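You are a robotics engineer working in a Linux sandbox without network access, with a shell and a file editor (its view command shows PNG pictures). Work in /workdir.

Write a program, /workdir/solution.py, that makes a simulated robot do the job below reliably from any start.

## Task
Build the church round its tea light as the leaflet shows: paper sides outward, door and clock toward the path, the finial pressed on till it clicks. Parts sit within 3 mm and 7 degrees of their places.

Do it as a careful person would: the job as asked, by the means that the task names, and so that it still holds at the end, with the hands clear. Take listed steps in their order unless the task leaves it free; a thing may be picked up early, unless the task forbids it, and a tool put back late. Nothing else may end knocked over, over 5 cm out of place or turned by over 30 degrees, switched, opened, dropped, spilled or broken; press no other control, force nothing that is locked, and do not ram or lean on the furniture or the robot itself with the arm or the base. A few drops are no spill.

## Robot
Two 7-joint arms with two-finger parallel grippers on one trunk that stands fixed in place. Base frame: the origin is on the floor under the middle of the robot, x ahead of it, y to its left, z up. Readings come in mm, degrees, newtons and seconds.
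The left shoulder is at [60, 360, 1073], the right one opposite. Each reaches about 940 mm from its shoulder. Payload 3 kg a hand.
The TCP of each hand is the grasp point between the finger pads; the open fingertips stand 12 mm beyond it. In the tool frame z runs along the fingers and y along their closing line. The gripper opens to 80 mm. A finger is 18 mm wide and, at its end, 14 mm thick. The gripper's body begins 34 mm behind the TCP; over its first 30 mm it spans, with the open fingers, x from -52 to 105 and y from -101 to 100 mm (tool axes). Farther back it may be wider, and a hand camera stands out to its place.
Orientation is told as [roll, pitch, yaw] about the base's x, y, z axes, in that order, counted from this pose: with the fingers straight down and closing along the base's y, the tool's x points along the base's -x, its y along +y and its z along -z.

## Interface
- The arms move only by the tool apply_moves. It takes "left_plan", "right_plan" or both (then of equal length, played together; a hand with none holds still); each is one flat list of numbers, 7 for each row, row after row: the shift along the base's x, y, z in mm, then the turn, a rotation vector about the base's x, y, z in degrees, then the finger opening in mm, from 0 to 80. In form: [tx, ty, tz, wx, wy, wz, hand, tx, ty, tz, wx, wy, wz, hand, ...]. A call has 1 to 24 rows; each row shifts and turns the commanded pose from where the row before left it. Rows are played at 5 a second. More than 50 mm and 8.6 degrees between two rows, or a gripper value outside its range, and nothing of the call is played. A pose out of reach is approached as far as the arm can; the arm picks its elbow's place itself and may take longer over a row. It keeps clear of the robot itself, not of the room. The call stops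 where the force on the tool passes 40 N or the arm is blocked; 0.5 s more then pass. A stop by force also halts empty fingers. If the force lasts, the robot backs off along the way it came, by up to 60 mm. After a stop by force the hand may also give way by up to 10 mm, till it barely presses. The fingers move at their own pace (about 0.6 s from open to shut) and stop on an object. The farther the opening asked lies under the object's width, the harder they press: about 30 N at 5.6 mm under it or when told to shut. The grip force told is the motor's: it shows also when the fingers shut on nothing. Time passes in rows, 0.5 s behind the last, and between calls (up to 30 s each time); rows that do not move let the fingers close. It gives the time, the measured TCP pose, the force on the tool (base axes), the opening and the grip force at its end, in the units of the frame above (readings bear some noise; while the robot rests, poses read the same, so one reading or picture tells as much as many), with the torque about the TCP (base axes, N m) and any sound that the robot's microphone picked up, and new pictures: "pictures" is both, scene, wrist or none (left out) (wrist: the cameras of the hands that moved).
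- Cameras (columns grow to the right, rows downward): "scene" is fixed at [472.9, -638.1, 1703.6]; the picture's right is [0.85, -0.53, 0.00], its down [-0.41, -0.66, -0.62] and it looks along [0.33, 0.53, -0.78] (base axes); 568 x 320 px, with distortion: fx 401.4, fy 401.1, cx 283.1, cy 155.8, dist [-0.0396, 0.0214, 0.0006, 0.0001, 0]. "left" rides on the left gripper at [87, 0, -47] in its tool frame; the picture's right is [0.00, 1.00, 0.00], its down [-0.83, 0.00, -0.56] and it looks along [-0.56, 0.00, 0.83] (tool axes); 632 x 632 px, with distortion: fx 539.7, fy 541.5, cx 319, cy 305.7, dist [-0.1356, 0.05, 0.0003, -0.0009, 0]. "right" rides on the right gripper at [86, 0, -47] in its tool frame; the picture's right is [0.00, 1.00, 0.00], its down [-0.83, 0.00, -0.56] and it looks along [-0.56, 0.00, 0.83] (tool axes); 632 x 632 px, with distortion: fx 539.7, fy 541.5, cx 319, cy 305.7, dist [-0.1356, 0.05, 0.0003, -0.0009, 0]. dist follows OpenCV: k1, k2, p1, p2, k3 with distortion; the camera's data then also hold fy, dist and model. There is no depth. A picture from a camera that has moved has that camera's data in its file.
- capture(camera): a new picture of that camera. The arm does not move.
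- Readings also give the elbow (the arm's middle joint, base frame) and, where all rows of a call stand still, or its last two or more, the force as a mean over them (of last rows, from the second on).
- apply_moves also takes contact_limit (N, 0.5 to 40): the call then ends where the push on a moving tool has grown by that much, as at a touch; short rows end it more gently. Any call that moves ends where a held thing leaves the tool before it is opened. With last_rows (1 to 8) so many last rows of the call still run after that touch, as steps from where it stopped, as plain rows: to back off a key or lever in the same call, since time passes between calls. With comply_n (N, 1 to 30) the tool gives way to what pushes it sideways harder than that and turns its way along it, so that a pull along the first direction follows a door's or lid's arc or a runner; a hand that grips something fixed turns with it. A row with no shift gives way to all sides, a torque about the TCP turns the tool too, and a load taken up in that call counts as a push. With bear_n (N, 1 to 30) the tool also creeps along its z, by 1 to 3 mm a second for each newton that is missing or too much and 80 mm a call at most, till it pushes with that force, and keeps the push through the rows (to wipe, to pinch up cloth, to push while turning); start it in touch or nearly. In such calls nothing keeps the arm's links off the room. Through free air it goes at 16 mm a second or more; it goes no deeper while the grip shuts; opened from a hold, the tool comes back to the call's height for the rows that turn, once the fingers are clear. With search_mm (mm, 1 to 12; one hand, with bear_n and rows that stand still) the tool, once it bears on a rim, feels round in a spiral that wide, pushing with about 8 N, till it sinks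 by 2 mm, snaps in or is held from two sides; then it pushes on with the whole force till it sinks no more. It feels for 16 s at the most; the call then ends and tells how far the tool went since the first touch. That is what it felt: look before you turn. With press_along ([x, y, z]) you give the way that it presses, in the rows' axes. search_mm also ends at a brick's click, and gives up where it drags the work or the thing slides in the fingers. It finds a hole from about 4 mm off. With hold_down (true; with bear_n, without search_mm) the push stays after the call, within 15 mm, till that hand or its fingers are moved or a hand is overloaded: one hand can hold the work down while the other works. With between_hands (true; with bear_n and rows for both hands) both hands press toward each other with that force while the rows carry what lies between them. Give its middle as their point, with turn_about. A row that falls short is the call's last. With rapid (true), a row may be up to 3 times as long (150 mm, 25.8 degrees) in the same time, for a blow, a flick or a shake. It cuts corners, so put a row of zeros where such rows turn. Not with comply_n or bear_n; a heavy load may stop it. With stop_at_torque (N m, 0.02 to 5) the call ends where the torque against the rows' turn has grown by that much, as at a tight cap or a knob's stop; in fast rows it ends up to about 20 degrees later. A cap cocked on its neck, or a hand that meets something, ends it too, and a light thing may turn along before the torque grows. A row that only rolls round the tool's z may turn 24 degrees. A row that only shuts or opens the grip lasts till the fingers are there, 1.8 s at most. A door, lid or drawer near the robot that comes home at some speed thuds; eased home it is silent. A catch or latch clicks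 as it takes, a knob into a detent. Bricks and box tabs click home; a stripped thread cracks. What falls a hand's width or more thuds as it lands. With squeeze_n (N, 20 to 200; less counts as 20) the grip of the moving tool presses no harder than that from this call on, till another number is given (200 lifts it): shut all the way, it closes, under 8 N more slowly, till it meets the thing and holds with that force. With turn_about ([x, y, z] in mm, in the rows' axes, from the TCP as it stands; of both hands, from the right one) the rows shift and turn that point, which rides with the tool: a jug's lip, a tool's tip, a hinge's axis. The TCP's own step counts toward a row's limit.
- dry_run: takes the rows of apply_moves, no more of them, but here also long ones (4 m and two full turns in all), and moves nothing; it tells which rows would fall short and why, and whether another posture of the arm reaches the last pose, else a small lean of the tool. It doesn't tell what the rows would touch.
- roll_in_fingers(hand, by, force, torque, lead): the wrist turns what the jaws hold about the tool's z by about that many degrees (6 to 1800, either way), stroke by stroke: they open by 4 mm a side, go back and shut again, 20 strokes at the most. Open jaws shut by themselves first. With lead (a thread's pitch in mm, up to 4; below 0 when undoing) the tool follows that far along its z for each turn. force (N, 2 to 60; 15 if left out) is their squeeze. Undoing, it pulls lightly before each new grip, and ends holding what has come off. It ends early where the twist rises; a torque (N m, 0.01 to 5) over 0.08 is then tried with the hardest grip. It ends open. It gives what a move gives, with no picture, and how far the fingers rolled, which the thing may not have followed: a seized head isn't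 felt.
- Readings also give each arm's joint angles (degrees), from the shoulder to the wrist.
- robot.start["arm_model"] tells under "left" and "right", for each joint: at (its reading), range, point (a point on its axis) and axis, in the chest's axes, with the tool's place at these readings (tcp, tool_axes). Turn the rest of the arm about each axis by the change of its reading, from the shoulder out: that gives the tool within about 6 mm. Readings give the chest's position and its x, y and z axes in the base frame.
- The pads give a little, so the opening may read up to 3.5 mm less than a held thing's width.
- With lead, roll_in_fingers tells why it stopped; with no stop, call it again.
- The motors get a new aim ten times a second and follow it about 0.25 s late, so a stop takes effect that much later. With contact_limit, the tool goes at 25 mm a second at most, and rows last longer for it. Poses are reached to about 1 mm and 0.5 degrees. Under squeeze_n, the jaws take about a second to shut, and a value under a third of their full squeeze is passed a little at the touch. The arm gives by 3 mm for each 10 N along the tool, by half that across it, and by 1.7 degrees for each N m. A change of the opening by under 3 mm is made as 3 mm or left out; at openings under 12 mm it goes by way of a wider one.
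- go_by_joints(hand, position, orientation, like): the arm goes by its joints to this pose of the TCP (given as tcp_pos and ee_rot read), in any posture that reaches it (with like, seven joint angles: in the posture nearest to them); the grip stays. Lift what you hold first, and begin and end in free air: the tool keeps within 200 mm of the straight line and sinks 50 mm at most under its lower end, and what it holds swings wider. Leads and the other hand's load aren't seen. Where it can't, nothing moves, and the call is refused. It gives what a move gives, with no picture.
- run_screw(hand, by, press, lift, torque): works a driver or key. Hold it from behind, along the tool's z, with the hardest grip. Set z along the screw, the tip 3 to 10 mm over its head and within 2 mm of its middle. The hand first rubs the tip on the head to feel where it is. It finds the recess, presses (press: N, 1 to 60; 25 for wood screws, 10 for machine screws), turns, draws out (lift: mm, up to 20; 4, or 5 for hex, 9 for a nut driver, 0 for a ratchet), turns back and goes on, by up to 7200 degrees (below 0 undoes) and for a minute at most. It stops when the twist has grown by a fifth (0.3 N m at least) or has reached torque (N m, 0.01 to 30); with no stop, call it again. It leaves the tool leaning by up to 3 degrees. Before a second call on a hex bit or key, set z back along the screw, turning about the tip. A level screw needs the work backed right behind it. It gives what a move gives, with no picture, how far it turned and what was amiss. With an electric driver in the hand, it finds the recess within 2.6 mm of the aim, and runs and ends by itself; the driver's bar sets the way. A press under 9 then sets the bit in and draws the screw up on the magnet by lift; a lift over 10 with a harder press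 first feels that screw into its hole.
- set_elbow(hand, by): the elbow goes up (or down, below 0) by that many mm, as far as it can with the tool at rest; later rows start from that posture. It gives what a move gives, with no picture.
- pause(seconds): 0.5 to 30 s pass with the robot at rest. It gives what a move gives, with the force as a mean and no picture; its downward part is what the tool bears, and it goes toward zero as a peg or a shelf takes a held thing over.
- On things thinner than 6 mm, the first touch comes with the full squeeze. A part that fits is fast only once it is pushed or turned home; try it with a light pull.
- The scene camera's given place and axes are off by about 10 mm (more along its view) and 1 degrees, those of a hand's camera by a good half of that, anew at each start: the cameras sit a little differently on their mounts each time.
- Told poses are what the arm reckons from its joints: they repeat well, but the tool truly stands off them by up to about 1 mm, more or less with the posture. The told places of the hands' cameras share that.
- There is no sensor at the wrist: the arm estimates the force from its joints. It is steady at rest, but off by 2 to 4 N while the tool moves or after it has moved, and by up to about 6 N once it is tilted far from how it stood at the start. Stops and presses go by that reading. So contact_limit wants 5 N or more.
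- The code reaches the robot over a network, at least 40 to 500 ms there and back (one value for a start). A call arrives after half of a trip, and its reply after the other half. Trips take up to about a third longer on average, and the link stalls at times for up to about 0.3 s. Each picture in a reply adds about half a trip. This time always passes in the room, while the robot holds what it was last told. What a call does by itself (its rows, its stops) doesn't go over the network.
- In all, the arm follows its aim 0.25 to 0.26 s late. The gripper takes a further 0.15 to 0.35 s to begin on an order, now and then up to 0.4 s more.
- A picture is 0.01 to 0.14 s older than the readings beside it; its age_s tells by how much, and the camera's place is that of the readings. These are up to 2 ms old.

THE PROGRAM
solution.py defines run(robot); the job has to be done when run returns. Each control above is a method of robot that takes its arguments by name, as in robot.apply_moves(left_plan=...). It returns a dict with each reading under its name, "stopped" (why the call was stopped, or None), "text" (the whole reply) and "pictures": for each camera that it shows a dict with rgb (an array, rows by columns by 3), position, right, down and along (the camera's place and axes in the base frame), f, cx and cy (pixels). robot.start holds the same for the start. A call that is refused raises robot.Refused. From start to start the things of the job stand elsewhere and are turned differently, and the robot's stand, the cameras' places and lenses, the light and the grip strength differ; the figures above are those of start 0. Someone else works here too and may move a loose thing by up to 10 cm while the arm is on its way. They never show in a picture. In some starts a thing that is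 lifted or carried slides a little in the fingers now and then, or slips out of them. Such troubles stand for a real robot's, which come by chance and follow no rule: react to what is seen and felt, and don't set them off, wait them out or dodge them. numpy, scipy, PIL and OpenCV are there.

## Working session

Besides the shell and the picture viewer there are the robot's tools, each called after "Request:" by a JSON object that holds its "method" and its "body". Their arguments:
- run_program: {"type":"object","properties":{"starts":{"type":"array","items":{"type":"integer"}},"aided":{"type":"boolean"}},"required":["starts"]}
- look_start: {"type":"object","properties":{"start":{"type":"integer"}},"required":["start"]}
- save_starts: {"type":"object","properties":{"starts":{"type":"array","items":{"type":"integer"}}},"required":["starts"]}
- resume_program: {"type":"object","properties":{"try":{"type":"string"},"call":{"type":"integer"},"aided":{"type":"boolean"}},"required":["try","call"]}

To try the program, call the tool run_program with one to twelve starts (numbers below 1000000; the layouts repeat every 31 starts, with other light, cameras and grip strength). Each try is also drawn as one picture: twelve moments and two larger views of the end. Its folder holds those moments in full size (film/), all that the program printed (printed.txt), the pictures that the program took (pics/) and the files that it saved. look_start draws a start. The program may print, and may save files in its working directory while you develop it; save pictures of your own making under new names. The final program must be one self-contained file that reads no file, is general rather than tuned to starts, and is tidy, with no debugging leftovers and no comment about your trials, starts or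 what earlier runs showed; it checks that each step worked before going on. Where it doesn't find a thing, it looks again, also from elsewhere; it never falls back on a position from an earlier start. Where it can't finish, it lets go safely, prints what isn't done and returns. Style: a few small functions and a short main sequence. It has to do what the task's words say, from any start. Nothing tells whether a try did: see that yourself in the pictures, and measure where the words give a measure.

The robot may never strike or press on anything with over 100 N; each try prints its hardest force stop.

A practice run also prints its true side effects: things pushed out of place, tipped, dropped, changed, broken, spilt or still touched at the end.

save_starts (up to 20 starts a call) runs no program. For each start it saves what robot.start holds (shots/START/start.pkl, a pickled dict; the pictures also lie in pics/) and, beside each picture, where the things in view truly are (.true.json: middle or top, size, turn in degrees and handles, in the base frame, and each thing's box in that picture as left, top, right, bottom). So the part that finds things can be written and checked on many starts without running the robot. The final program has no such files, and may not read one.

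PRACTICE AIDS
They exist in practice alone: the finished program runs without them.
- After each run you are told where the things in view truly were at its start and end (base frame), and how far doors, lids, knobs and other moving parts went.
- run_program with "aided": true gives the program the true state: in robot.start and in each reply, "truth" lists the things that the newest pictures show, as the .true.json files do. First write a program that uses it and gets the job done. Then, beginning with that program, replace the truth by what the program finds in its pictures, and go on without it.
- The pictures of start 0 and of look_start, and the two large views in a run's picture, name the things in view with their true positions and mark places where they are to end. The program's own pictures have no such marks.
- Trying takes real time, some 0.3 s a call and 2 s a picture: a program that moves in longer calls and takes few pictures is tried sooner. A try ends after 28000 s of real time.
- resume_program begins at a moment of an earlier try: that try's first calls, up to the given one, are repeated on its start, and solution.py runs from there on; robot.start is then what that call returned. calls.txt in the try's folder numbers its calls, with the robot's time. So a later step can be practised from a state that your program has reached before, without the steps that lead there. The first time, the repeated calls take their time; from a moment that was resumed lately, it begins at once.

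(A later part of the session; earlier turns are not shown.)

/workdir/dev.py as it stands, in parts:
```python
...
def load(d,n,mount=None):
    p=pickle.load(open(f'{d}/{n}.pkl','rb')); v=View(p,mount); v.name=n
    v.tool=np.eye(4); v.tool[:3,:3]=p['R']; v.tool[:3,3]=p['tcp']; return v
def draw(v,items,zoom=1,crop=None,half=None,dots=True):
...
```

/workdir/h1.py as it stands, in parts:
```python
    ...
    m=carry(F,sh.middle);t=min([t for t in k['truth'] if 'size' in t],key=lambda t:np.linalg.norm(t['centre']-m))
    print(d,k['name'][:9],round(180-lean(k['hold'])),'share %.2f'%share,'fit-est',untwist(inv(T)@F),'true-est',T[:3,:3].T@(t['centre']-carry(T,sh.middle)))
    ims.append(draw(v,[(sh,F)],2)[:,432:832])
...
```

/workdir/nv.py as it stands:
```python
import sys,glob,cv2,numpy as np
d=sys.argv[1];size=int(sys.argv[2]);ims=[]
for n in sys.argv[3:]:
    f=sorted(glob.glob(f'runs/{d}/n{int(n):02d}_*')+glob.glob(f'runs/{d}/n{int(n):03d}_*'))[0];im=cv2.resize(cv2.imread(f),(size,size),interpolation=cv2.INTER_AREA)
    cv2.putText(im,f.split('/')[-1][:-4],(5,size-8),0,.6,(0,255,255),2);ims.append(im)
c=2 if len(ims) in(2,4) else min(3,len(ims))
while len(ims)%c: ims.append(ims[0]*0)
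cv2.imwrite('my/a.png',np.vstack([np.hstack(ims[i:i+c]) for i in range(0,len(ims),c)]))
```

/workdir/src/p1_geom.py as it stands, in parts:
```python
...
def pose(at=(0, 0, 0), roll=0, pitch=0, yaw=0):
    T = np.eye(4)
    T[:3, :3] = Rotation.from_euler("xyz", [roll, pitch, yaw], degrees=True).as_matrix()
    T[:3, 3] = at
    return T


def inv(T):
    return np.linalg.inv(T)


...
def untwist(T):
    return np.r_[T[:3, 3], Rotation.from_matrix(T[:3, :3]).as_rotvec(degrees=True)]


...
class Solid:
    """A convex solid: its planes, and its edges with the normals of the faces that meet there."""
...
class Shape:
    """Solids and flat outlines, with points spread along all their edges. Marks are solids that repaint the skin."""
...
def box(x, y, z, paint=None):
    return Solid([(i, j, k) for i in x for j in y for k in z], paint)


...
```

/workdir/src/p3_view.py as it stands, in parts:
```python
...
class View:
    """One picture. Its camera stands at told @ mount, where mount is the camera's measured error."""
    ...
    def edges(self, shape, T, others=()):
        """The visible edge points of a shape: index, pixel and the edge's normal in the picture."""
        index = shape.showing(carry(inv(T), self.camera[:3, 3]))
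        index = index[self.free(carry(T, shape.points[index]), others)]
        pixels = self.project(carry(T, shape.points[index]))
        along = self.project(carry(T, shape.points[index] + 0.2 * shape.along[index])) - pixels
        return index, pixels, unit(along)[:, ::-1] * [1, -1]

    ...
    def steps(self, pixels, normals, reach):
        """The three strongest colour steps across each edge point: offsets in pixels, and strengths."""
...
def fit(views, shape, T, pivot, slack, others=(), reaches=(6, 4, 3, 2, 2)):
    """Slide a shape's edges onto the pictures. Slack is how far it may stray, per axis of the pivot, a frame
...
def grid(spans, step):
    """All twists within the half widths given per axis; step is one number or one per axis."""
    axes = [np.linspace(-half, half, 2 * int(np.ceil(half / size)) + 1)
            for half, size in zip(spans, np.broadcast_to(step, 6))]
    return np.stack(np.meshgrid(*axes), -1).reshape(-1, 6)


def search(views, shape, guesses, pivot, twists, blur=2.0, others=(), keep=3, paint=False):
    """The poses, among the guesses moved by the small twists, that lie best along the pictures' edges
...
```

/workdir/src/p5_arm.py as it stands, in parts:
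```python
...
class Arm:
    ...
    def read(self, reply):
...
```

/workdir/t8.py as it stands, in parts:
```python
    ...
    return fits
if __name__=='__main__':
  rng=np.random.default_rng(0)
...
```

```bash
cd /workdir && cat > lg.sh <<'EOF'
for d in "$@"; do echo "== $d"; sed 's/  */ /g; s/\[ /[/g; s/ \]/]/g' runs/$d/log.txt | awk '/^ press/{n++; if(n>6) next} !/^ press/{n=0} {print}' | grep -v '^mount' | sed 's/ grip \([0-9.]*\) .*/ g\1/; s/ refit / r/; s/ window//; s/ False//; s/ True/!/' | cut -c1-160 | awk '/^ /{printf "%s|",$0;next}{printf "\n%s|",$0}'; echo; done
EOF
sh lg.sh 018_start62 018_start66 018_start69 018_start70 018_start71; grep -v truth runs/018_start64/moves.txt | sed -n '1000,1003p' | cut -c1-200
```

```text
== 018_start62

tea light r 0.0 tilt 0 | 9 r0.93 0.83 [0.53 0.16] | g36.5| 12 r0.97 0.05 [0.13 0.02] | down [0.7 -0. 0.9] 0.8!| 13 place 0.75 [0.81 0.15] |
first wall l 2.6 tilt 30 | 14 r0.96 0.85 [1.77 0.04] | g5.4| MOVED leaflet [1005. -51. 1043.] [946. 558. 1043.] tilt 0 call 77| MOVED leaflet [946. 558. 1043.] [1005. -51. 1043.] tilt 0 call 83| 17 r0.92 0.78 [1.2 0.14] | down [-0. 0.1 0.2] 4.1| 18 place 0.82 [0.56 0.22] |
second wall r 1.8 tilt 30 | 19 r0.97 0.36 [1.12 0.23] | g5.4| 22 r0.92 0.61 [1.09 0.14] | down [0.9 -0.2 58.3] 0.6!| 24 r0.93 0.57 [0.53 0.08] | down [-0.4 -0.1 60.9] 0.6!| 26 r0.94 0.58 [0.33 0.03] | down [-0.4 -0.2 60.] -0.3!| 28 r0.94 0.66 [0.11 0.01] | down [-0.4 0.1 60.6] 0.3!|
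TROUBLE second wall: it does not go in|
Not done: second wall, blue window gable, red door gable, roof, clock block, belfry, spire, finial, first tree, second tree (cannot go on).|
cpu 59|
== 018_start66
 1 leafl 0.56 [902.59 -40.6] -87.63 |
tea light r 0.0 tilt 0 | 9 r0.93 0.87 [0.61 1.66] | g36.4| 12 r1.0 0.35 [0.31 0.02] | down [0.2 0. 0.7] 2.8!| 13 place 0.78 [0.94 0.47] |
first wall l 2.6 tilt 30 | 14 r0.78 0.39 [0.55 0.03] | g5.4| 17 r0.91 0.81 [0.68 0.02] | down [-0.9 -0.6 58.1] -0.3!| 19 r0.93 0.83 [0.24 0.04] | down [-0.4 -0.5 -0.1] 3.0!| 20 place 0.73 [0.08 0.18] |
second wall r 1.9 tilt 30 | 21 r0.84 0.62 [3.34 0.04] | g5.4| SLID gripped 22 [0.4 2.8 -0.1] tilt 0 0 t 262| SLID hover 23 [2.4 0.5 -0.1] tilt 0 0 t 270| 24 r0.95 0.03 [0.58 0.06] | down [-0.6 -0.2 60.3] 2.6!| SLID hover 25 [2.9 -0. -0.1] tilt 0 0 t 290| 26 r0.96 0.05 [0.2 0.1] | down [-0.5 -0.1 60.1] 2.4!| SLID hover 27 [2.8 0.7 0.4] tilt 0 0 t 309| 28 r0.96 0.05 [0.37 0.08] | down [-0.5 0.1 59.5] 2.4!| SLID hover 29 [2.9 0.3 0.6] tilt 0 0 t 328| 30 r0.97 0.03 [1.16 0.33] | down [-0.5 0.3 59.7] 0.7!|
TROUBLE second wall: it does not go in|
Not done: second wall, blue window gable, red door gable, roof, clock block, belfry, spire, finial, first tree, second tree (cannot go on).|
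cpu 57|
== 018_start69
 1 leafl 0.46 [889.34 -51.22] -84.07 | 9 seek 0.56 [] second wall| 9 seek 0.54 [] red door gable| 9 seek 0.51 [] blue gable|
tea light r 0.0 tilt 0 | 9 r0.9 0.84 [0.59 0.46] | g36.4| 12 r0.95 0.03 [0.58 0.03] | down [0. 0.3 0.9] -0.9!| 13 place 0.79 [0.64 0.29] |
first wall l 2.7 tilt 30 | 14 r0.97 0.92 [5.73 0.12] | g5.4| 17 r0.93 0.75 [0.85 0.05] | down [0.1 -0.4 0.3] 1.4| 18 place 0.88 [0.74 0.25] |
second wall l 1.8 tilt 30 | 19 r0.95 0.9 [0.46 0.02] | g5.4| SLID hover 21 [-21.1 -0.6 -25.9] tilt 33 0 t 294| 22 r0.94 0.73 [0.38 0.03] | down [1.7 -0.4 73.1] 2.2!| SLID hover 23 [-18.8 -0.4 -24.6] tilt 30 0 t 311| 24 r0.89 0.69 [0.81 0.09] | down [2.4 -0.8 69.4] 1.6!| SLID hover 25 [-16.7 0.2 -21.5] tilt 29 0 t 329| 26 r0.95 0.68 [0.87 0.09] | down [1.5 0.5 66.8] 1.9!| SLID hover 27 [-11.7 -0.3 -17.7] tilt 22 0 t 347| 28 r0.96 0.7 [0.51 0.1] | down [0.2 -0.7 65.6] 1.7!|
TROUBLE second wall: it does not go in|
Not done: second wall, blue window gable, red door gable, roof, clock block, belfry, spire, finial, first tree, second tree (cannot go on).|
cpu 68|
== 018_start70
 1 leafl 0.57 [946.19 10.76] -105.86 |
Not done: tea light, first wall, second window wall, blue window gable, red door gable, roof, clock block, belfry, spire, finial, first tree, second tree (the f|
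cpu 41|
== 018_start71
 1 leafl 0.5 [969.31 -58.92] -97.08 |
tea light r 0.0 tilt 0 | 9 r0.92 0.81 [1.09 0.39] | g36.9| 12 r0.96 0.15 [0.82 0.03] | down [0.5 0.4 7.6] 1.1!| down [0.5 0.3 7.5] 1.2!| down [0.5 0.3 7.4] 1.1!| 14 r0.95 0.13 [0.14 0.05] | down [0.1 0.3 7.3] 1.6!| down [0.2 0.3 7.3] 1.6!| down [0.1 0.3 7.3] 2.3!| SLID hover 15 [0.8 0.3 -0.3] tilt 2 0 t 193| 16 r0.95 0.13 [0.14 0.02] | down [0.6 -0.3 7.2] 3.3!| down [0.6 -0. 7.1] 3.1!| down [0.9 -0.1 7.1] 3.3!| SLID hover 17 [1.1 0.4 -0.] tilt 2 0 t 206| 18 r0.94 0.13 [0.15 0.01] | down [0.6 0.1 7.3] 1.8!| down [0.1 0.5 6.8] 1.9!| down [0. 0.5 6.7] 1.5!|
TROUBLE tea light: it does not go in|
Not done: tea light, first wall, second window wall, blue window gable, red door gable, roof, clock block, belfry, spire, finial, first tree, second tree (canno|
cpu 50|
1000 apply right 1218.5 [631.7, -36.3, 1222.4] [4.8, 43.4, 9.5, 59.5, 75.9, 121.1, -105.1] [] 17.4 [6.8, 2.8, 10.5]  
1001 apply right 1219.4 [631.7, -36.3, 1222.4] [4.8, 43.4, 9.5, 59.5, 75.9, 121.1, -105.1] [] 17.4 [6.8, 2.8, 10.6]  
1002 apply right 1220.3 [631.7, -36.3, 1222.4] [4.8, 43.4, 9.5, 59.5, 75.9, 121.1, -105.1] [] 17.4 [7.0, 2.8, 10.6]  
1003 apply right 1221.2 [631.7, -36.3, 1222.4] [4.8, 43.4, 9.5, 59.5, 75.9, 121.1, -105.1] [] 17.4 [7.0, 2.9, 10.6]  
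```

```bash
cd /workdir && sed -i 's/grep -v .^mount./grep -v "^mount\\|MOVED leaf\\|leafl"/' lg.sh; tail -2 runs/018_start70/log.txt | cut -c140-; sh lg.sh 018_start64 018_start65 018_start67 018_start68 018_start72 | sed 's/ down \[[^]]*\] [-0-9.]*|/ ok|/g' | cut -c1-520
```

```text
rst tree, second tree (the front of the blue window gable is not to be seen).

== 018_start64

tea light r 0.0 tilt 0 | 9 r0.92 0.83 [0.7 0.28] | g36.6| 12 r0.97 0.04 [0.45 0.] | ok| 13 place 0.8 [1.22 0.34] |
first wall l 1.9 tilt 30 | 14 r0.9 0.62 [1.18 0.11] | g5.6| 17 r0.95 0.76 [1.1 0.11] | down [0.3 -0.3 59.] -0.1!| 19 r0.95 0.78 [0.42 0.05] | ok| 20 place 0.95 [0.46 0.31] |
second wall l 1.9 tilt 30 | 21 r0.94 0.93 [0.49 0.03] | g5.6| 24 r0.92 0.68 [0.22 0.] | ok| 25 place 0.93 [0.25 0.31] |
blue gable l 0.4 tilt 0 | 26 r0.98 0.84 [0.6 0.02] | g5.6| 29 r0.88 0.77 [0.55 0.01] | down [0.1 -0.7 0.1] 1.6!| 30 place 0.94 [0.41 0.27] |
red door gable l 0.0 tilt 0 | 31 r0.93 0.93 [0.43 0.04] | g5.6| 34 r0.84 0.83 [0.13 0.01] | ok| 35 place 0.92 [0.25 0.26] |
roof r 0.0 tilt 0 | 36 r0.94 0.89 [0.63 0.05] | g33.7| 39 r0.93 0.5 [0.58 0.12] | ok| 40 place 0.89 [0.43 0.09] |
clock block l 0.0 tilt 0 | 41 r0.94 0.82 [1.04 0.08] | g33.8| 44 r0.96 0.24 [0.61 0.17] | ok| 45 place 0.83 [0.67 0.23] |
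belfry r 0.0 tilt 0 | 46 r0.8 0.73 [0.6 0.22] | g33.3| 49 r0.92 0.74 [1.1 0.08] | down [0.2 0. 0.] 2.8!| 50 place 0.84 [0.59 0.89] |
spire r 0.5 tilt 30 | 51 r0.96 0.81 [0.44 0.08] | g33.7| 54 r0.97 0.81 [0.33 0.56] | ok| 55 place 0.9 [0.66 0.25] |
finial r 3.0 tilt 90 | 56 r0.91 0.68 [0.39 0.26] | g17.5| 59 r0.88 0.0 [0.72 0.03] | down [-0.7 -0. 2.1] 6.3!| ok| press 1.9 8.8 None| press 1.9 8.5 None| press 1.9 8.4 None| press 1.9 8.5 None| press 1.9 8.4 None| press 1.9 8.6 None| 60 place 0.19 [0.26 0.06] |
first tree l 0.5 tilt 35 | 61 r0.52 0.54 [3.2 0.11] | 62 r0.52 0.76 [2.81 0.35] | g34.9| 65 r0.76 0.0 [1.38 0.1] | ok| 66 place 0.43 [0.96 0.23] |
second tree l 0.7 tilt 35 | 67 r0.53 0.73 [0.4 0.27] | 68 r0.5 0.58 [1.27 0.79] | g34.9| 71 r0.96 0.14 [0.66 0.02] | down [-0.2 0.5 0.6] -1.8!| 72 place 0.34 [0.32 0.19] |
cpu 91|
== 018_start65

tea light r 0.0 tilt 0 | 9 r0.93 0.85 [0.33 0.6] | g36.5| 12 r0.99 0.12 [0.36 0.] | ok| 13 place 0.84 [0.77 0.24] |
first wall l 1.9 tilt 30 | 14 r0.96 0.88 [0.67 0.12] | g5.8| 17 r0.91 0.83 [1.55 0.17] | down [-0.3 -0. 59.1] -2.8!| 19 r0.89 0.85 [0.2 0.01] | ok| 20 place 0.92 [0.56 0.17] |
second wall l 1.9 tilt 30 | 21 r0.97 0.92 [0.26 0.04] | g5.8| 24 r0.93 0.73 [0.26 0.05] | ok| 25 place 0.85 [0.26 0.23] |
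blue gable l 0.6 tilt 0 | 26 r0.98 0.83 [0.23 0.01] | g5.8| 29 r0.9 0.76 [0.22 0.08] | ok| 30 place 0.94 [2.11 0.1] |
red door gable l 0.0 tilt 0 | 31 r0.99 0.94 [0.71 0.02] | g5.8| 34 r0.8 0.78 [0.15 0.05] | ok| 35 place 0.93 [2.02 0.12] |
roof r 0.0 tilt 0 | 36 r0.91 0.84 [0.08 0.15] | g33.6| 39 r0.99 0.0 [1.11 0.21] | ok| 40 place 0.86 [0.89 0.32] |
clock block r 0.0 tilt 0 | 41 r1.0 0.84 [0.64 0.29] | g33.6| 44 r0.93 0.54 [1.11 0.09] | ok| 45 place 0.94 [1.23 0.47] |
belfry r 0.0 tilt 0 | 46 r1.0 0.73 [0.53 0.02] | g33.3| 49 r0.8 0.75 [1.16 0.42] | down [0. 0.7 6.] -1.5!| ok| 50 place 0.87 [0.95 0.25] |
spire r 1.2 tilt 30 | 51 r0.88 0.82 [0.23 0.31] | g33.6| 54 r0.91 0.8 [0.84 0.04] | ok| 55 place 0.94 [1.18 0.06] |
finial r 3.2 tilt 90 | 56 r0.9 0.64 [1.34 0.03] | g17.3| 59 r0.83 0.0 [0.37 0.2] | down [-0.6 0.2 2.3] 2.8!| down [-0.5 0.3 2.4] 2.6!| down [-0.7 0.1 2.3] 3.9!| press 2.1 5.9 None| press 2.1 6.1 None| press 2.0 8.3 None| press 2.0 8.2 None| press 2.0 9.9 None| press 2.2 9.5 None| HEARD thud, thud call 3916| HEARD thud call 3917| MOVED church base [652. -32. 951.] [636. -33. 951.] tilt 0 call 3917| MOVED battery tea light [651. -32. 941.] [636. -33. 941.] tilt 0 call 3917| MOVED red door gable [599. -32. 989.] [584.
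first tree l 0.6 tilt 35 | MOVED finial [772. 221. 919.] [763. 238. 919.] tilt 78 call 3923| 61 r0.53 0.68 [1.63 0.19] | 62 r0.59 0.23 [12.91 0.07] | g34.9| refused [3. 31. 7. 46. 32. 105. 92.] [33. 15. -0. 64. -0. 108. 10.] it found no way there; nothing moved| refused [3. 31. 7. 46. 32. 105. 92.] [33. 15. 1. 64. -1. 108. 10.] it found no way there; nothing moved| refused [3. 31. 7. 46. 32. 105. 92.] [33. 15. 1. 64. -1. 108. 10.] it found no way there; nothing moved| refused [3. 31. 7. 46. 32. 105. 92.] [33. 15. 1
TROUBLE first tree: it does not go in|
Not done: first tree, second tree (cannot go on).|
cpu 83|
== 018_start67

tea light r 0.0 tilt 0 | 9 r0.89 0.59 [0.35 0.53] | g36.5| 12 r0.97 0.07 [0.32 0.02] | ok| 13 place 0.4 [1.32 0.55] |
first wall l 2.7 tilt 30 | 14 r0.94 0.84 [0.73 0.01] | g5.4| 17 r0.91 0.8 [0.86 0.02] | ok| 18 place 0.97 [4.52 0.12] |
second wall l 1.9 tilt 30 | 19 r0.98 0.9 [0.47 0.08] | g5.5| 22 r0.91 0.75 [0.35 0.03] | ok| 23 place 0.85 [0.46 0.09] |
blue gable l 0.7 tilt 30 | 24 r0.92 0.92 [0.26 0.07] | g5.5| refused [26. 38. -5. 48. -24. 108. -67.] [26. 33. -3. 60. 3. 88. 20.] it found no way there; nothing moved| refused [26. 38. -5. 48. -24. 108. -67.] [26. 34. -4. 54. 2. 92. 22.] it found no way there; nothing moved| 27 r0.88 0.66 [0.43 0.1] | ok| 28 place 0.93 [1.87 0.43] |
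red door gable l 0.0 tilt 0 | 29 r0.96 0.96 [0.43 0.15] | g5.5| 32 r0.73 0.74 [0.63 0.07] | ok| 33 place 0.91 [0.93 0.38] |
roof r 0.0 tilt 0 | 34 r0.87 0.88 [1.44 0.11] | g33.7| 37 r1.0 0.0 [1.06 0.] | ok| 38 place 0.85 [0.66 0.44] |
clock block r 0.0 tilt 0 | 39 r1.0 0.83 [0.41 0.36] | g33.6| 42 r0.92 0.5 [0.75 0.01] | ok| 43 place 0.88 [0.77 0.41] |
belfry r 0.0 tilt 0 | 44 r0.9 0.6 [1.22 0.25] | g33.0| 47 r0.85 0.84 [1.24 0.22] | down [0.3 0.4 5.7] -1.2!| ok| 48 place 0.89 [0.43 0.52] |
spire r 0.9 tilt 30 | 49 r0.9 0.83 [1.15 0.42] | g33.6| 52 r0.94 0.81 [0.57 0.04] | ok| 53 place 0.94 [0.53 0.19] |
finial r 2.8 tilt 75 | 54 r0.86 0.73 [1.3 3.15] | g17.2| 57 r0.7 0.0 [0.13 0.09] | down [-1.1 0.1 1.2] -0.8!| press 1.0 2.8 None| press 0.9 4.6 None| press 0.9 4.7 None| press 0.9 4.8 None| press 0.8 6.9 None| press 0.8 6.9 None| 58 place 0.25 [0.24 0.32] |
first tree l 1.9 tilt 35 | 59 r0.5 0.61 [0.35 0.19] | 60 r0.46 0.26 [4.75 0.23] | g34.0| 63 r0.8 -0.0 [0.82 0.13] | ok| 64 place 0.44 [1.16 0.29] |
second tree l 0.6 tilt 35 | 65 r0.56 0.66 [0.3 0.23] | 66 r0.4 0.46 [0.75 0.32] | g33.9| 69 r0.95 0.15 [0.79 0.] | down [0.7 0.4 0.3] 1.2!| 70 place 0.38 [0.76 0.18] |
cpu 82|
== 018_start68

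tea light r 2.3 tilt 15 | 9 r0.92 0.74 [0.73 0.18] | g36.6| refused [2. 57. 4. 46. -6. 62. -174.] [26. 34. 2. 67. 6. 92. 27.] it found no way there; nothing moved| refused [2. 57. 4. 46. -6. 62. -174.] [26. 34. 2. 67. 6. 92. 27.] it found no way there; nothing moved| 12 r0.97 0.21 [0.63 0.05] | down [0.1 -0. 0.4] 1.0!| 13 place 0.9 [0.97 0.18] |
first wall l 2.6 tilt 30 | 14 r0.95 0.86 [0.57 0.04] | g5.4| 17 r0.89 0.82 [0.57 0.07] | ok| 18 place 0.84 [0.19 0.39] |
second wall r 1.9 tilt 30 | 19 r0.94 0.79 [0.81 0.03] | g5.4| 22 r0.91 0.25 [0.68 0.17] | ok| 23 place 0.89 [0.38 0.43] |
blue gable l 0.1 tilt 0 | 24 r0.98 0.89 [0.82 0.03] | g5.4| 27 r0.89 0.82 [0.61 0.18] | ok| 28 place 0.75 [0.21 0.04] |
red door gable l 0.0 tilt 0 | 29 r0.98 0.94 [0.57 0.02] | g5.4| 32 r0.88 0.9 [0.21 0.02] | ok| 33 place 0.92 [0.65 0.1] |
roof r 0.0 tilt 0 | 34 r0.83 0.74 [0.71 0.02] | g33.7| 37 r1.0 0.0 [0.75 0.13] | ok| 38 place 0.85 [0.55 0.25] |
clock block r 0.0 tilt 0 | 39 r1.0 0.83 [0.94 0.14] | g33.7| 42 r0.94 0.53 [0.27 0.09] | ok| 43 place 0.92 [0.73 0.25] |
belfry r 0.0 tilt 0 | 44 r0.97 0.79 [0.55 0.13] | g33.2| 47 r0.87 0.8 [1.33 0.32] | ok| 48 place 0.88 [0.18 0.42] |
spire r 0.3 tilt 30 | 49 r0.92 0.85 [1.32 0.09] | g33.7| 52 r0.98 0.8 [0.5 0.48] | ok| 53 place 0.83 [0.88 0.3] |
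finial r 2.9 tilt 75 | 54 r0.88 0.69 [3.6 9.52] | g17.2| SLID gripped 55 [0.8 -0. 2.4] tilt 94 94 t 544| 57 r0.65 0.0 [2.08 0.41] | ok| press 0.5 5.2 None| press 0.6 5.1 None| press 0.6 5.1 None| press 0.6 5.0 None| press 0.6 5.2 None| press 0.6 5.1 None| MOVED church base [652. -32. 951.] [636. -31. 951.] tilt 0 call 5829| MOVED battery tea light [651. -31. 941.] [635. -31. 941.] tilt 0 call 5829| MOVED red door gable [600. -32. 989.] [584. -30. 989.] tilt 1 call 5829| MOVED blue gable [704. -32. 989.] [688. -30. 
first tree l 0.5 tilt 35 | 59 r0.67 0.64 [0.19 0.26] | 60 r0.63 0.7 [0.17 0.5] | g34.5| 63 r0.47 0.36 [1.66 0.01] | down [0.1 0.4 6.9] 1.8!| down [-0.1 0.3 7.] 1.3!| down [-0.2 0.3 7.] 1.5!| 65 r0.46 0.35 [3.51 0.02] | down [0.2 0.2 6.9] 1.0!| down [0. 0.1 6.9] 0.7!| down [-0.1 0.1 6.9] 0.7!| 67 r0.44 0.22 [0.1 0.06] | down [0.2 -0.2 6.9] 2.9!| down [0.1 -0.3 6.9] 2.9!| down [-0. -0.3 6.9] 2.2!| 69 r0.48 0.1 [4.16 0.06] | down [-0. 0.1 7.] 1.5!| down [-0.1 -0.1 7.] 1.3!| down [-0.2 -0.1 7.] 1.1!|
TROUBLE first tree: it does not go in|
Not done: first tree, second tree (cannot go on).|
cpu 99|
== 018_start72

tea light r 0.0 tilt 0 | 9 r0.92 0.83 [0.71 0.05] | g36.4| 12 r0.97 0.11 [0.3 0.] | ok| 13 place 0.78 [0.69 0.61] |
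first wall l 2.8 tilt 30 | 14 r0.96 0.89 [0.45 0.09] | g5.4| 17 r0.89 0.83 [0.99 0.1] | down [-0.2 0. 0.3] 0.1!| 18 place 0.89 [3.35 0.06] |
second wall l 1.8 tilt 30 | 19 r0.95 0.91 [0.52 0.07] | g5.4| 22 r0.89 0.76 [0.09 0.06] | down [-0.3 -0.4 58.2] 0.4!| 24 r0.91 0.72 [0.48 0.] | down [0.4 0. 59.2] 0.5!| 26 r0.89 0.76 [0.16 0.03] | down [0.3 0.1 0.2] 1.2!| 27 place 0.86 [0.55 0.23] |
blue gable l 2.2 tilt 0 | 28 r1.0 0.93 [0.28 0.04] | g5.4| 31 r0.87 0.82 [0.3 0.07] | ok| 32 place 0.79 [0.61 0.07] |
red door gable l 0.0 tilt 0 | 33 r0.98 0.96 [0.28 0.04] | g5.4| 36 r0.87 0.85 [0.3 0.] | ok| 37 place 0.63 [0.85 0.13] |
roof r 0.0 tilt 0 | 38 r0.93 0.88 [0.77 0.05] | g33.7| 41 r0.93 0.64 [1.29 0.04] | ok| 42 place 0.93 [0.79 0.14] |
clock block r 0.1 tilt 15 | 43 r0.94 0.75 [1.32 1.23] | g33.7| 46 r0.93 0.71 [0.27 0.09] | ok| 47 place 0.99 [0.9 0.15] |
belfry r 0.0 tilt 0 | 48 r0.97 0.85 [0.65 0.02] | g33.3| 51 r0.83 0.65 [1.28 0.03] | down [-0.4 -0.4 2.7] -1.0!| down [-0.5 -0.4 2.7] -0.3!| down [-0.7 -0.4 2.7] -0.5!| 52 place 0.81 [0.99 0.6] |
spire r 0.4 tilt 30 | 53 r0.92 0.81 [1.3 0.1] | g33.7| 56 r0.9 0.86 [0.81 0.3] | ok| 57 place 0.95 [0.81 0.24] |
finial r 2.9 tilt 75 | 58 r0.85 0.78 [1.52 2.01] | g17.3| 61 r0.92 0.0 [0.56 0.26] | ok| press 0.7 5.8 None| press 0.7 5.4 None| press 0.7 5.4 None| press 0.7 5.4 None| press 0.6 7.2 None| press 0.6 7.4 None| HEARD thud, thud, thud, thud call 1323| HEARD thud, thud, thud call 1324| MOVED clock block [627. -33. 1097.] [-932. -1293. 43.] tilt 85 call 1324| MOVED belfry [626. -33. 1132.] [255. 331. 17.] tilt 90 call 1324| 62 place 0.06 [0.18 0.08] |
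first tree l 0.5 tilt 35 | MOVED clock block [-932. -1293. 43.] [-970. -1431. 19.] tilt 0 call 1331| 63 r0.58 0.61 [0.29 0.26] | 64 r0.61 0.16 [10.56 0.03] | g34.0| SLID hover 66 [-0.2 -0.4 -8.7] tilt 0 0 t 1728| 67 r0.98 0.0 [3.11 0.] | down [0. -0. 8.4] 3.1!| down [-0.1 -0.1 8.4] 1.7!| down [-0.1 -0.2 8.4] 2.1!| SLID hover 68 [-1.2 -0.4 -8.6] tilt 1 0 t 1741| 69 r1.0 0.0 [0.24 0.05] | down [0.3 -0. 8.6] 0.5!| down [0.3 -0.1 8.6] -0.1!| down [0.2 -0.2 8.6] -0.2!| SLID hover 70 [-0.9 -0.6 -8.2] tilt 1 0 t 1754| 71 
TROUBLE first tree: it does not go in|
Not done: first tree, second tree (cannot go on).|
cpu 77|
```

```bash
cd /workdir && grep -v truth runs/018_start65/moves.txt | awk '$1==213||$1==215||$1==220||$1==1000||$1==3000||($1>=3910&&$1<=3917)' | sed 's/  */ /g' | cut -c1-190; grep -v truth runs/018_start72/moves.txt | awk '$1==230||$1==1000||($1>=1317&&$1<=1324)' | sed 's/  */ /g'| cut -c1-190; python3 nv.py 018_start72 500 60 61 63 64
```

```text
213 go_by right 438.7 [627.3, -33.2, 1188.2] [27.3, 18.2, 3.3, 77.0, -1.1, 84.9, -59.5] [ 28. 18. 3. 77. -1. 85. -59.] 49.6 [1.0, 0.8, -0.3] 
215 go_by right 443.1 [595.3, -344.5, 1013.0] [3.5, 1.6, -1.9, 125.6, 0.4, 52.7, -173.6] [ 1. 2. 0. 126. -0. 53. -174.] 49.6 [-0.2, 1.8, -1.2] 
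220 apply right 450.6 [594.6, -345.1, 948.3] [3.3, 7.3, -1.8, 129.1, 0.7, 43.6, -173.9] [] 33.3 [-0.1, 0.6, 0.8] 
1000 apply right 1161.3 [643.2, -36.1, 1222.1] [6.7, 7.4, 8.6, 110.6, 99.0, 69.8, -99.9] [] 17.3 [-2.3, -0.9, 9.4] 
3000 apply right 2857.9 [643.4, -36.8, 1220.0] [6.7, 7.6, 8.6, 110.7, 99.0, 69.8, -100.1] [] 17.0 [-1.1, 0.0, 10.3] 
3910 apply right 3629.9 [649.9, -39.4, 1217.2] [6.6, 8.1, 8.5, 110.3, 99.1, 68.9, -99.8] [] 17.0 [0.9, 0.5, 8.8] 
3911 apply right 3630.7 [650.6, -39.7, 1217.0] [6.6, 8.2, 8.5, 110.2, 99.1, 69.0, -99.8] [] 17.0 [1.3, 1.0, 9.5] 
3912 apply right 3631.5 [650.7, -39.7, 1216.9] [6.6, 8.2, 8.5, 110.1, 99.1, 69.0, -99.8] [] 17.0 [1.3, 1.0, 9.5] 
3913 apply right 3632.5 [651.4, -40.3, 1216.7] [6.6, 8.3, 8.4, 110.1, 99.1, 69.0, -99.9] [] 17.0 [1.0, 0.4, 9.4] 
3914 apply right 3633.5 [652.3, -40.7, 1217.3] [6.6, 8.2, 8.5, 110.1, 99.4, 68.6, -99.9] [] 17.0 [0.1, 0.8, 4.9] 
3915 apply right 3635.2 [652.4, -40.4, 1217.6] [6.6, 8.2, 8.5, 110.1, 99.3, 68.5, -99.7] [] 26.2 [-0.5, 0.7, 1.0] 
3916 apply right 3636.8 [652.4, -40.6, 1259.6] [6.7, 6.1, 8.5, 107.4, 97.6, 67.8, -94.7] [] 26.2 [-0.1, -0.2, 1.1] thud, thud 
3917 apply right 3637.9 [652.4, -40.6, 1259.5] [6.6, 6.1, 8.5, 107.5, 97.7, 67.8, -94.7] [] 26.2 [-0.1, -0.2, 1.1] thud 
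230 apply right 515.5 [638.9, -315.8, 993.2] [6.3, 10.5, -2.0, 117.1, 0.3, 52.6, 70.3] [] 49.6 [-1.1, 1.4, -0.3] 
1000 apply right 1346.2 [623.0, -37.9, 1222.2] [6.2, 37.7, 8.3, 61.1, 64.1, 116.8, -111.1] [] 17.3 [-0.7, -0.5, 8.2] 
1317 apply right 1668.1 [581.9, -27.5, 1218.7] [6.3, 27.7, 9.1, 76.9, 64.0, 112.6, -122.5] [] 17.3 [-3.1, 0.3, 8.9] 
1318 apply right 1669.3 [580.8, -27.3, 1218.4] [6.4, 27.5, 9.1, 77.3, 64.0, 112.5, -122.6] [] 17.3 [-3.4, 0.0, 8.6] 
1319 apply right 1670.5 [579.9, -27.0, 1218.0] [6.4, 27.3, 9.1, 77.6, 64.0, 112.4, -122.7] [] 17.3 [-3.6, 0.0, 9.0] 
1320 apply right 1671.7 [578.7, -26.5, 1217.7] [6.4, 27.1, 9.2, 78.0, 64.0, 112.3, -122.9] [] 17.3 [-3.9, -0.1, 8.5] 
1321 apply right 1673.0 [577.9, -26.4, 1218.2] [6.4, 26.9, 9.2, 78.2, 64.0, 112.3, -122.7] [] 17.3 [-2.7, 0.0, 4.2] 
1322 apply right 1674.7 [579.1, -26.6, 1217.3] [6.4, 27.2, 9.2, 78.0, 63.9, 112.3, -122.7] [] 26.2 [-2.3, 0.0, 1.0] 
1323 apply right 1676.5 [578.6, -26.2, 1260.6] [5.7, 26.8, 10.1, 73.3, 65.6, 114.2, -117.6] [] 26.2 [-1.3, -0.5, 1.1] thud, thud, thud, thud 
1324 apply right 1677.7 [578.7, -26.3, 1260.3] [5.7, 26.8, 10.1, 73.3, 65.6, 114.2, -117.6] [] 26.2 [-1.3, -0.5, 1.2] thud, thud, thud 
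```

View /workdir/my/a.png

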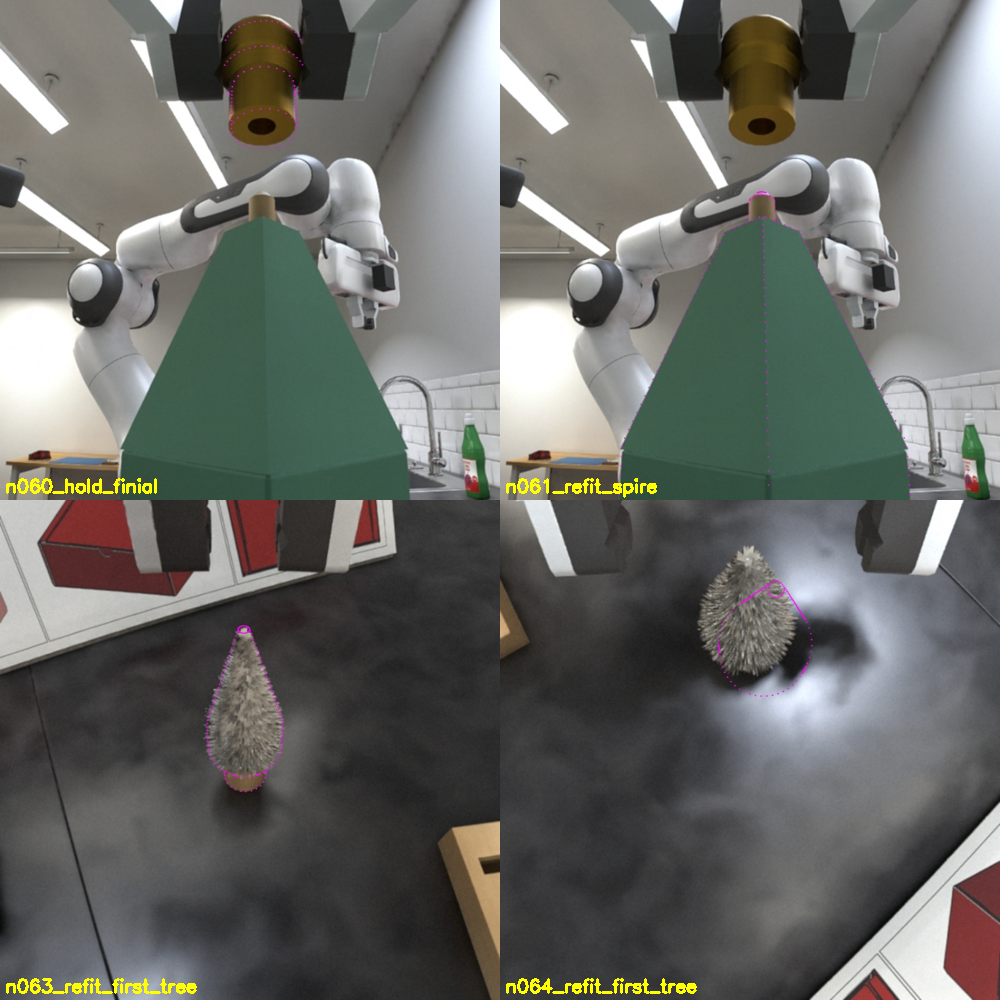

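```bash
cd /workdir && cat > h3.py <<'EOF'
from dev import *
def marks(opening,x=9,a=9,b=14.3,c=14.3,z0=-6.5,z1=10.5):
    lines=[(np.array([(x,s*(opening/2+y),z) for y,z in((a,z0),(a,z1),(b,z1),(c,z0))]),np.array([1.,0,0])) for s in(-1,1)]
    return Shape([box((-1,0),(0,1),(-200,-199))],lines,step=1)
if __name__=='__main__':
  dims=eval('dict('+' '.join(sys.argv[1:])+')');R=[];ims=[];res=[]
  for f in sorted(glob.glob('runs/018_*/kept.pkl')):
    cams={}
    for k in pickle.load(open(f,'rb')):
        if k['when'] not in('pick','placed') or k['opening']>56: continue
        v=View(k['pic'],k['mount']);sh=marks(k['opening'],**dims);piv=pose((9,0,3))
        st=search([v],sh,[k['tool']],piv,grid((3,3,3,0,0,0),.5),1.5,(),2)
        T,share=max((fit([v],sh,T,piv,(3,3,3,.2,.2,.2),(),(4,3,2,2)) for T in st),key=lambda p:p[1])
        d=untwist(inv(k['tool']@piv)@T@piv);cams.setdefault(k['mount'].tobytes(),[]).append([k['opening'],share,*d])
        i,px,n=v.edges(sh,T);o,s=v.steps(px,n,3);sg=np.sign(sh.points[i,1]);res+=[(*abs(sh.along[j,1:]),abs(sh.points[j,1])-k['opening']/2,sh.points[j,2],oo[0]*(np.sign(nn[0])*g if abs(nn[0])>.7 else np.sign(nn[1]))) for j,oo,nn,g in zip(i,o,n,sg)]
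        if len(ims)<4 and np.random.rand()<.05: ims.append(draw(v,[(sh,T)],2.4)[:330])
    for c in cams.values():
        c=np.array(c);lo=c[c[:,0]<30];hi=c[c[:,0]>=30];R.append(np.median(c[:,2:],0))
        print(f[9:16],len(c),'share %.2f'%c[:,1].mean(),np.median(c[:,2:5],0),'sd',c[:,2:5].std(0),'wide-narrow',(np.median(hi[:,2:5],0)-np.median(lo[:,2:5],0)) if len(lo) and len(hi) else '')
  print('mean',np.mean(R,0),'sd',np.std(R,0));res=np.array(res)
  for n,m in dict(inner_top=(res[:,1]>.9)&(res[:,2]<11)&(res[:,3]<2),inner_tip=(res[:,1]>.9)&(res[:,2]<11)&(res[:,3]>2),outer_top=(res[:,1]>.9)&(res[:,2]>11)&(res[:,3]<2),outer_tip=(res[:,1]>.9)&(res[:,2]>11)&(res[:,3]>2),tip=(res[:,0]>.9)&(res[:,3]>0),top=(res[:,0]>.9)&(res[:,3]<0)).items(): print(n,np.percentile(res[m,4],[25,50,75]),end='; ')
  cv2.imwrite('my/a.png',np.vstack(ims))
EOF
python3 h3.py
```

```text
Traceback (most recent call last):
  File "/workdir/h3.py", line 12, in <module>
    st=search([v],sh,[k['tool']],piv,grid((3,3,3,0,0,0),.5),1.5,(),2)
  File "<string>", line 195, in search
KeyError: None
```

View /workdir/my/a.png

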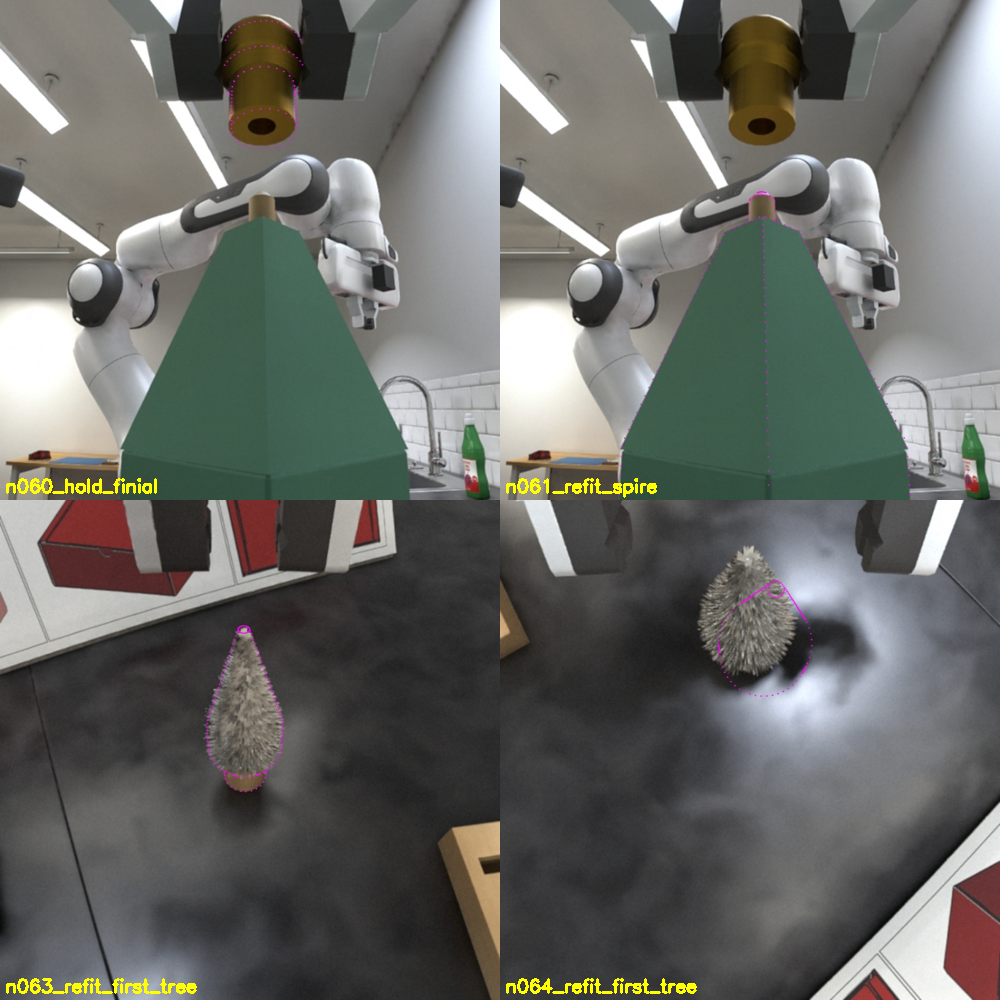

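```bash
cd /workdir && python3 - <<'EOF'
s=open('h3.py').read()
a=s.index("    lines=[");b=s.index("if __name__")
s=s[:a]+"    return Shape([Solid([(i,s*(opening/2+y),z) for i in(x-.02,x) for y,z in((a,z0),(a,z1),(b,z1),(c,z0))],'white') for s in(-1,1)],step=1)\n"+s[b:]
open('h3.py','w').write(s)
EOF
python3 h3.py
```

```text
start62 3 share 0.52 [ 1.26  0.5  -0.72] sd [0.38 0.67 1.75] wide-narrow [-0.12 -0.98  2.32]
start62 2 share 0.65 [ 0.96  0.1  -0.35] sd [0.32 0.09 0.49] wide-narrow 
start64 10 share 0.54 [ 0.59  0.27 -1.6 ] sd [0.51 0.55 1.06] wide-narrow [ 0.87  0.82 -0.68]
start64 14 share 0.56 [ 1.12  0.05 -1.37] sd [0.48 0.34 0.65] wide-narrow [-0.39  0.28  0.21]
start65 12 share 0.51 [ 0.45  0.41 -2.02] sd [0.49 0.33 0.85] wide-narrow [-0.14  0.3   0.26]
start65 9 share 0.52 [ 0.97 -0.04 -0.98] sd [0.57 0.34 0.34] wide-narrow [0.12 0.39 0.64]
start66 3 share 0.57 [ 1.06 -0.08 -1.8 ] sd [0.41 0.43 0.61] wide-narrow [-0.13 -0.1   0.61]
start66 2 share 0.44 [ 0.48 -0.15 -1.17] sd [0.87 0.26 0.35] wide-narrow 
start67 12 share 0.61 [ 0.2  0.1 -0.6] sd [0.57 0.42 0.27] wide-narrow [-0.28 -0.46 -0.15]
start67 12 share 0.51 [ 0.73 -0.48 -0.6 ] sd [0.45 0.41 1.29] wide-narrow [-0.07  0.21 -0.06]
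start68 14 share 0.52 [ 0.37  0.55 -1.79] sd [0.69 0.29 1.  ] wide-narrow [-0.37 -0.41  0.  ]
start68 7 share 0.47 [ 1.26 -0.42 -1.4 ] sd [0.52 0.34 0.82] wide-narrow [-0.77  0.21 -0.04]
start69 2 share 0.51 [ 0.48 -0.17  1.3 ] sd [0.06 0.53 0.26] wide-narrow 
start69 3 share 0.70 [ 1.21 -0.55 -1.82] sd [0.7  0.31 0.46] wide-narrow 
start71 1 share 0.43 [-0.74  0.04 -1.67] sd [0. 0. 0.] wide-narrow 
start72 12 share 0.50 [ 0.88 -0.43 -2.22] sd [0.48 0.47 1.46] wide-narrow [-0.3  -0.52  1.  ]
start72 9 share 0.63 [ 1.33 -0.01 -1.53] sd [0.67 0.33 0.36] wide-narrow [-1.26  0.64  0.67]
mean [ 0.74 -0.02 -1.2   0.   -0.    0.01] sd [0.5  0.32 0.82 0.04 0.   0.02]
inner_top [-0.09  0.03  0.38]; inner_tip [-0.06  0.04  0.25]; outer_top [-2.72 -2.04 -0.06]; outer_tip [-2.99 -2.06 -0.26]; tip [-0.26 -0.01  0.29]; top [-1.94 -0.1   1.84]; 
```

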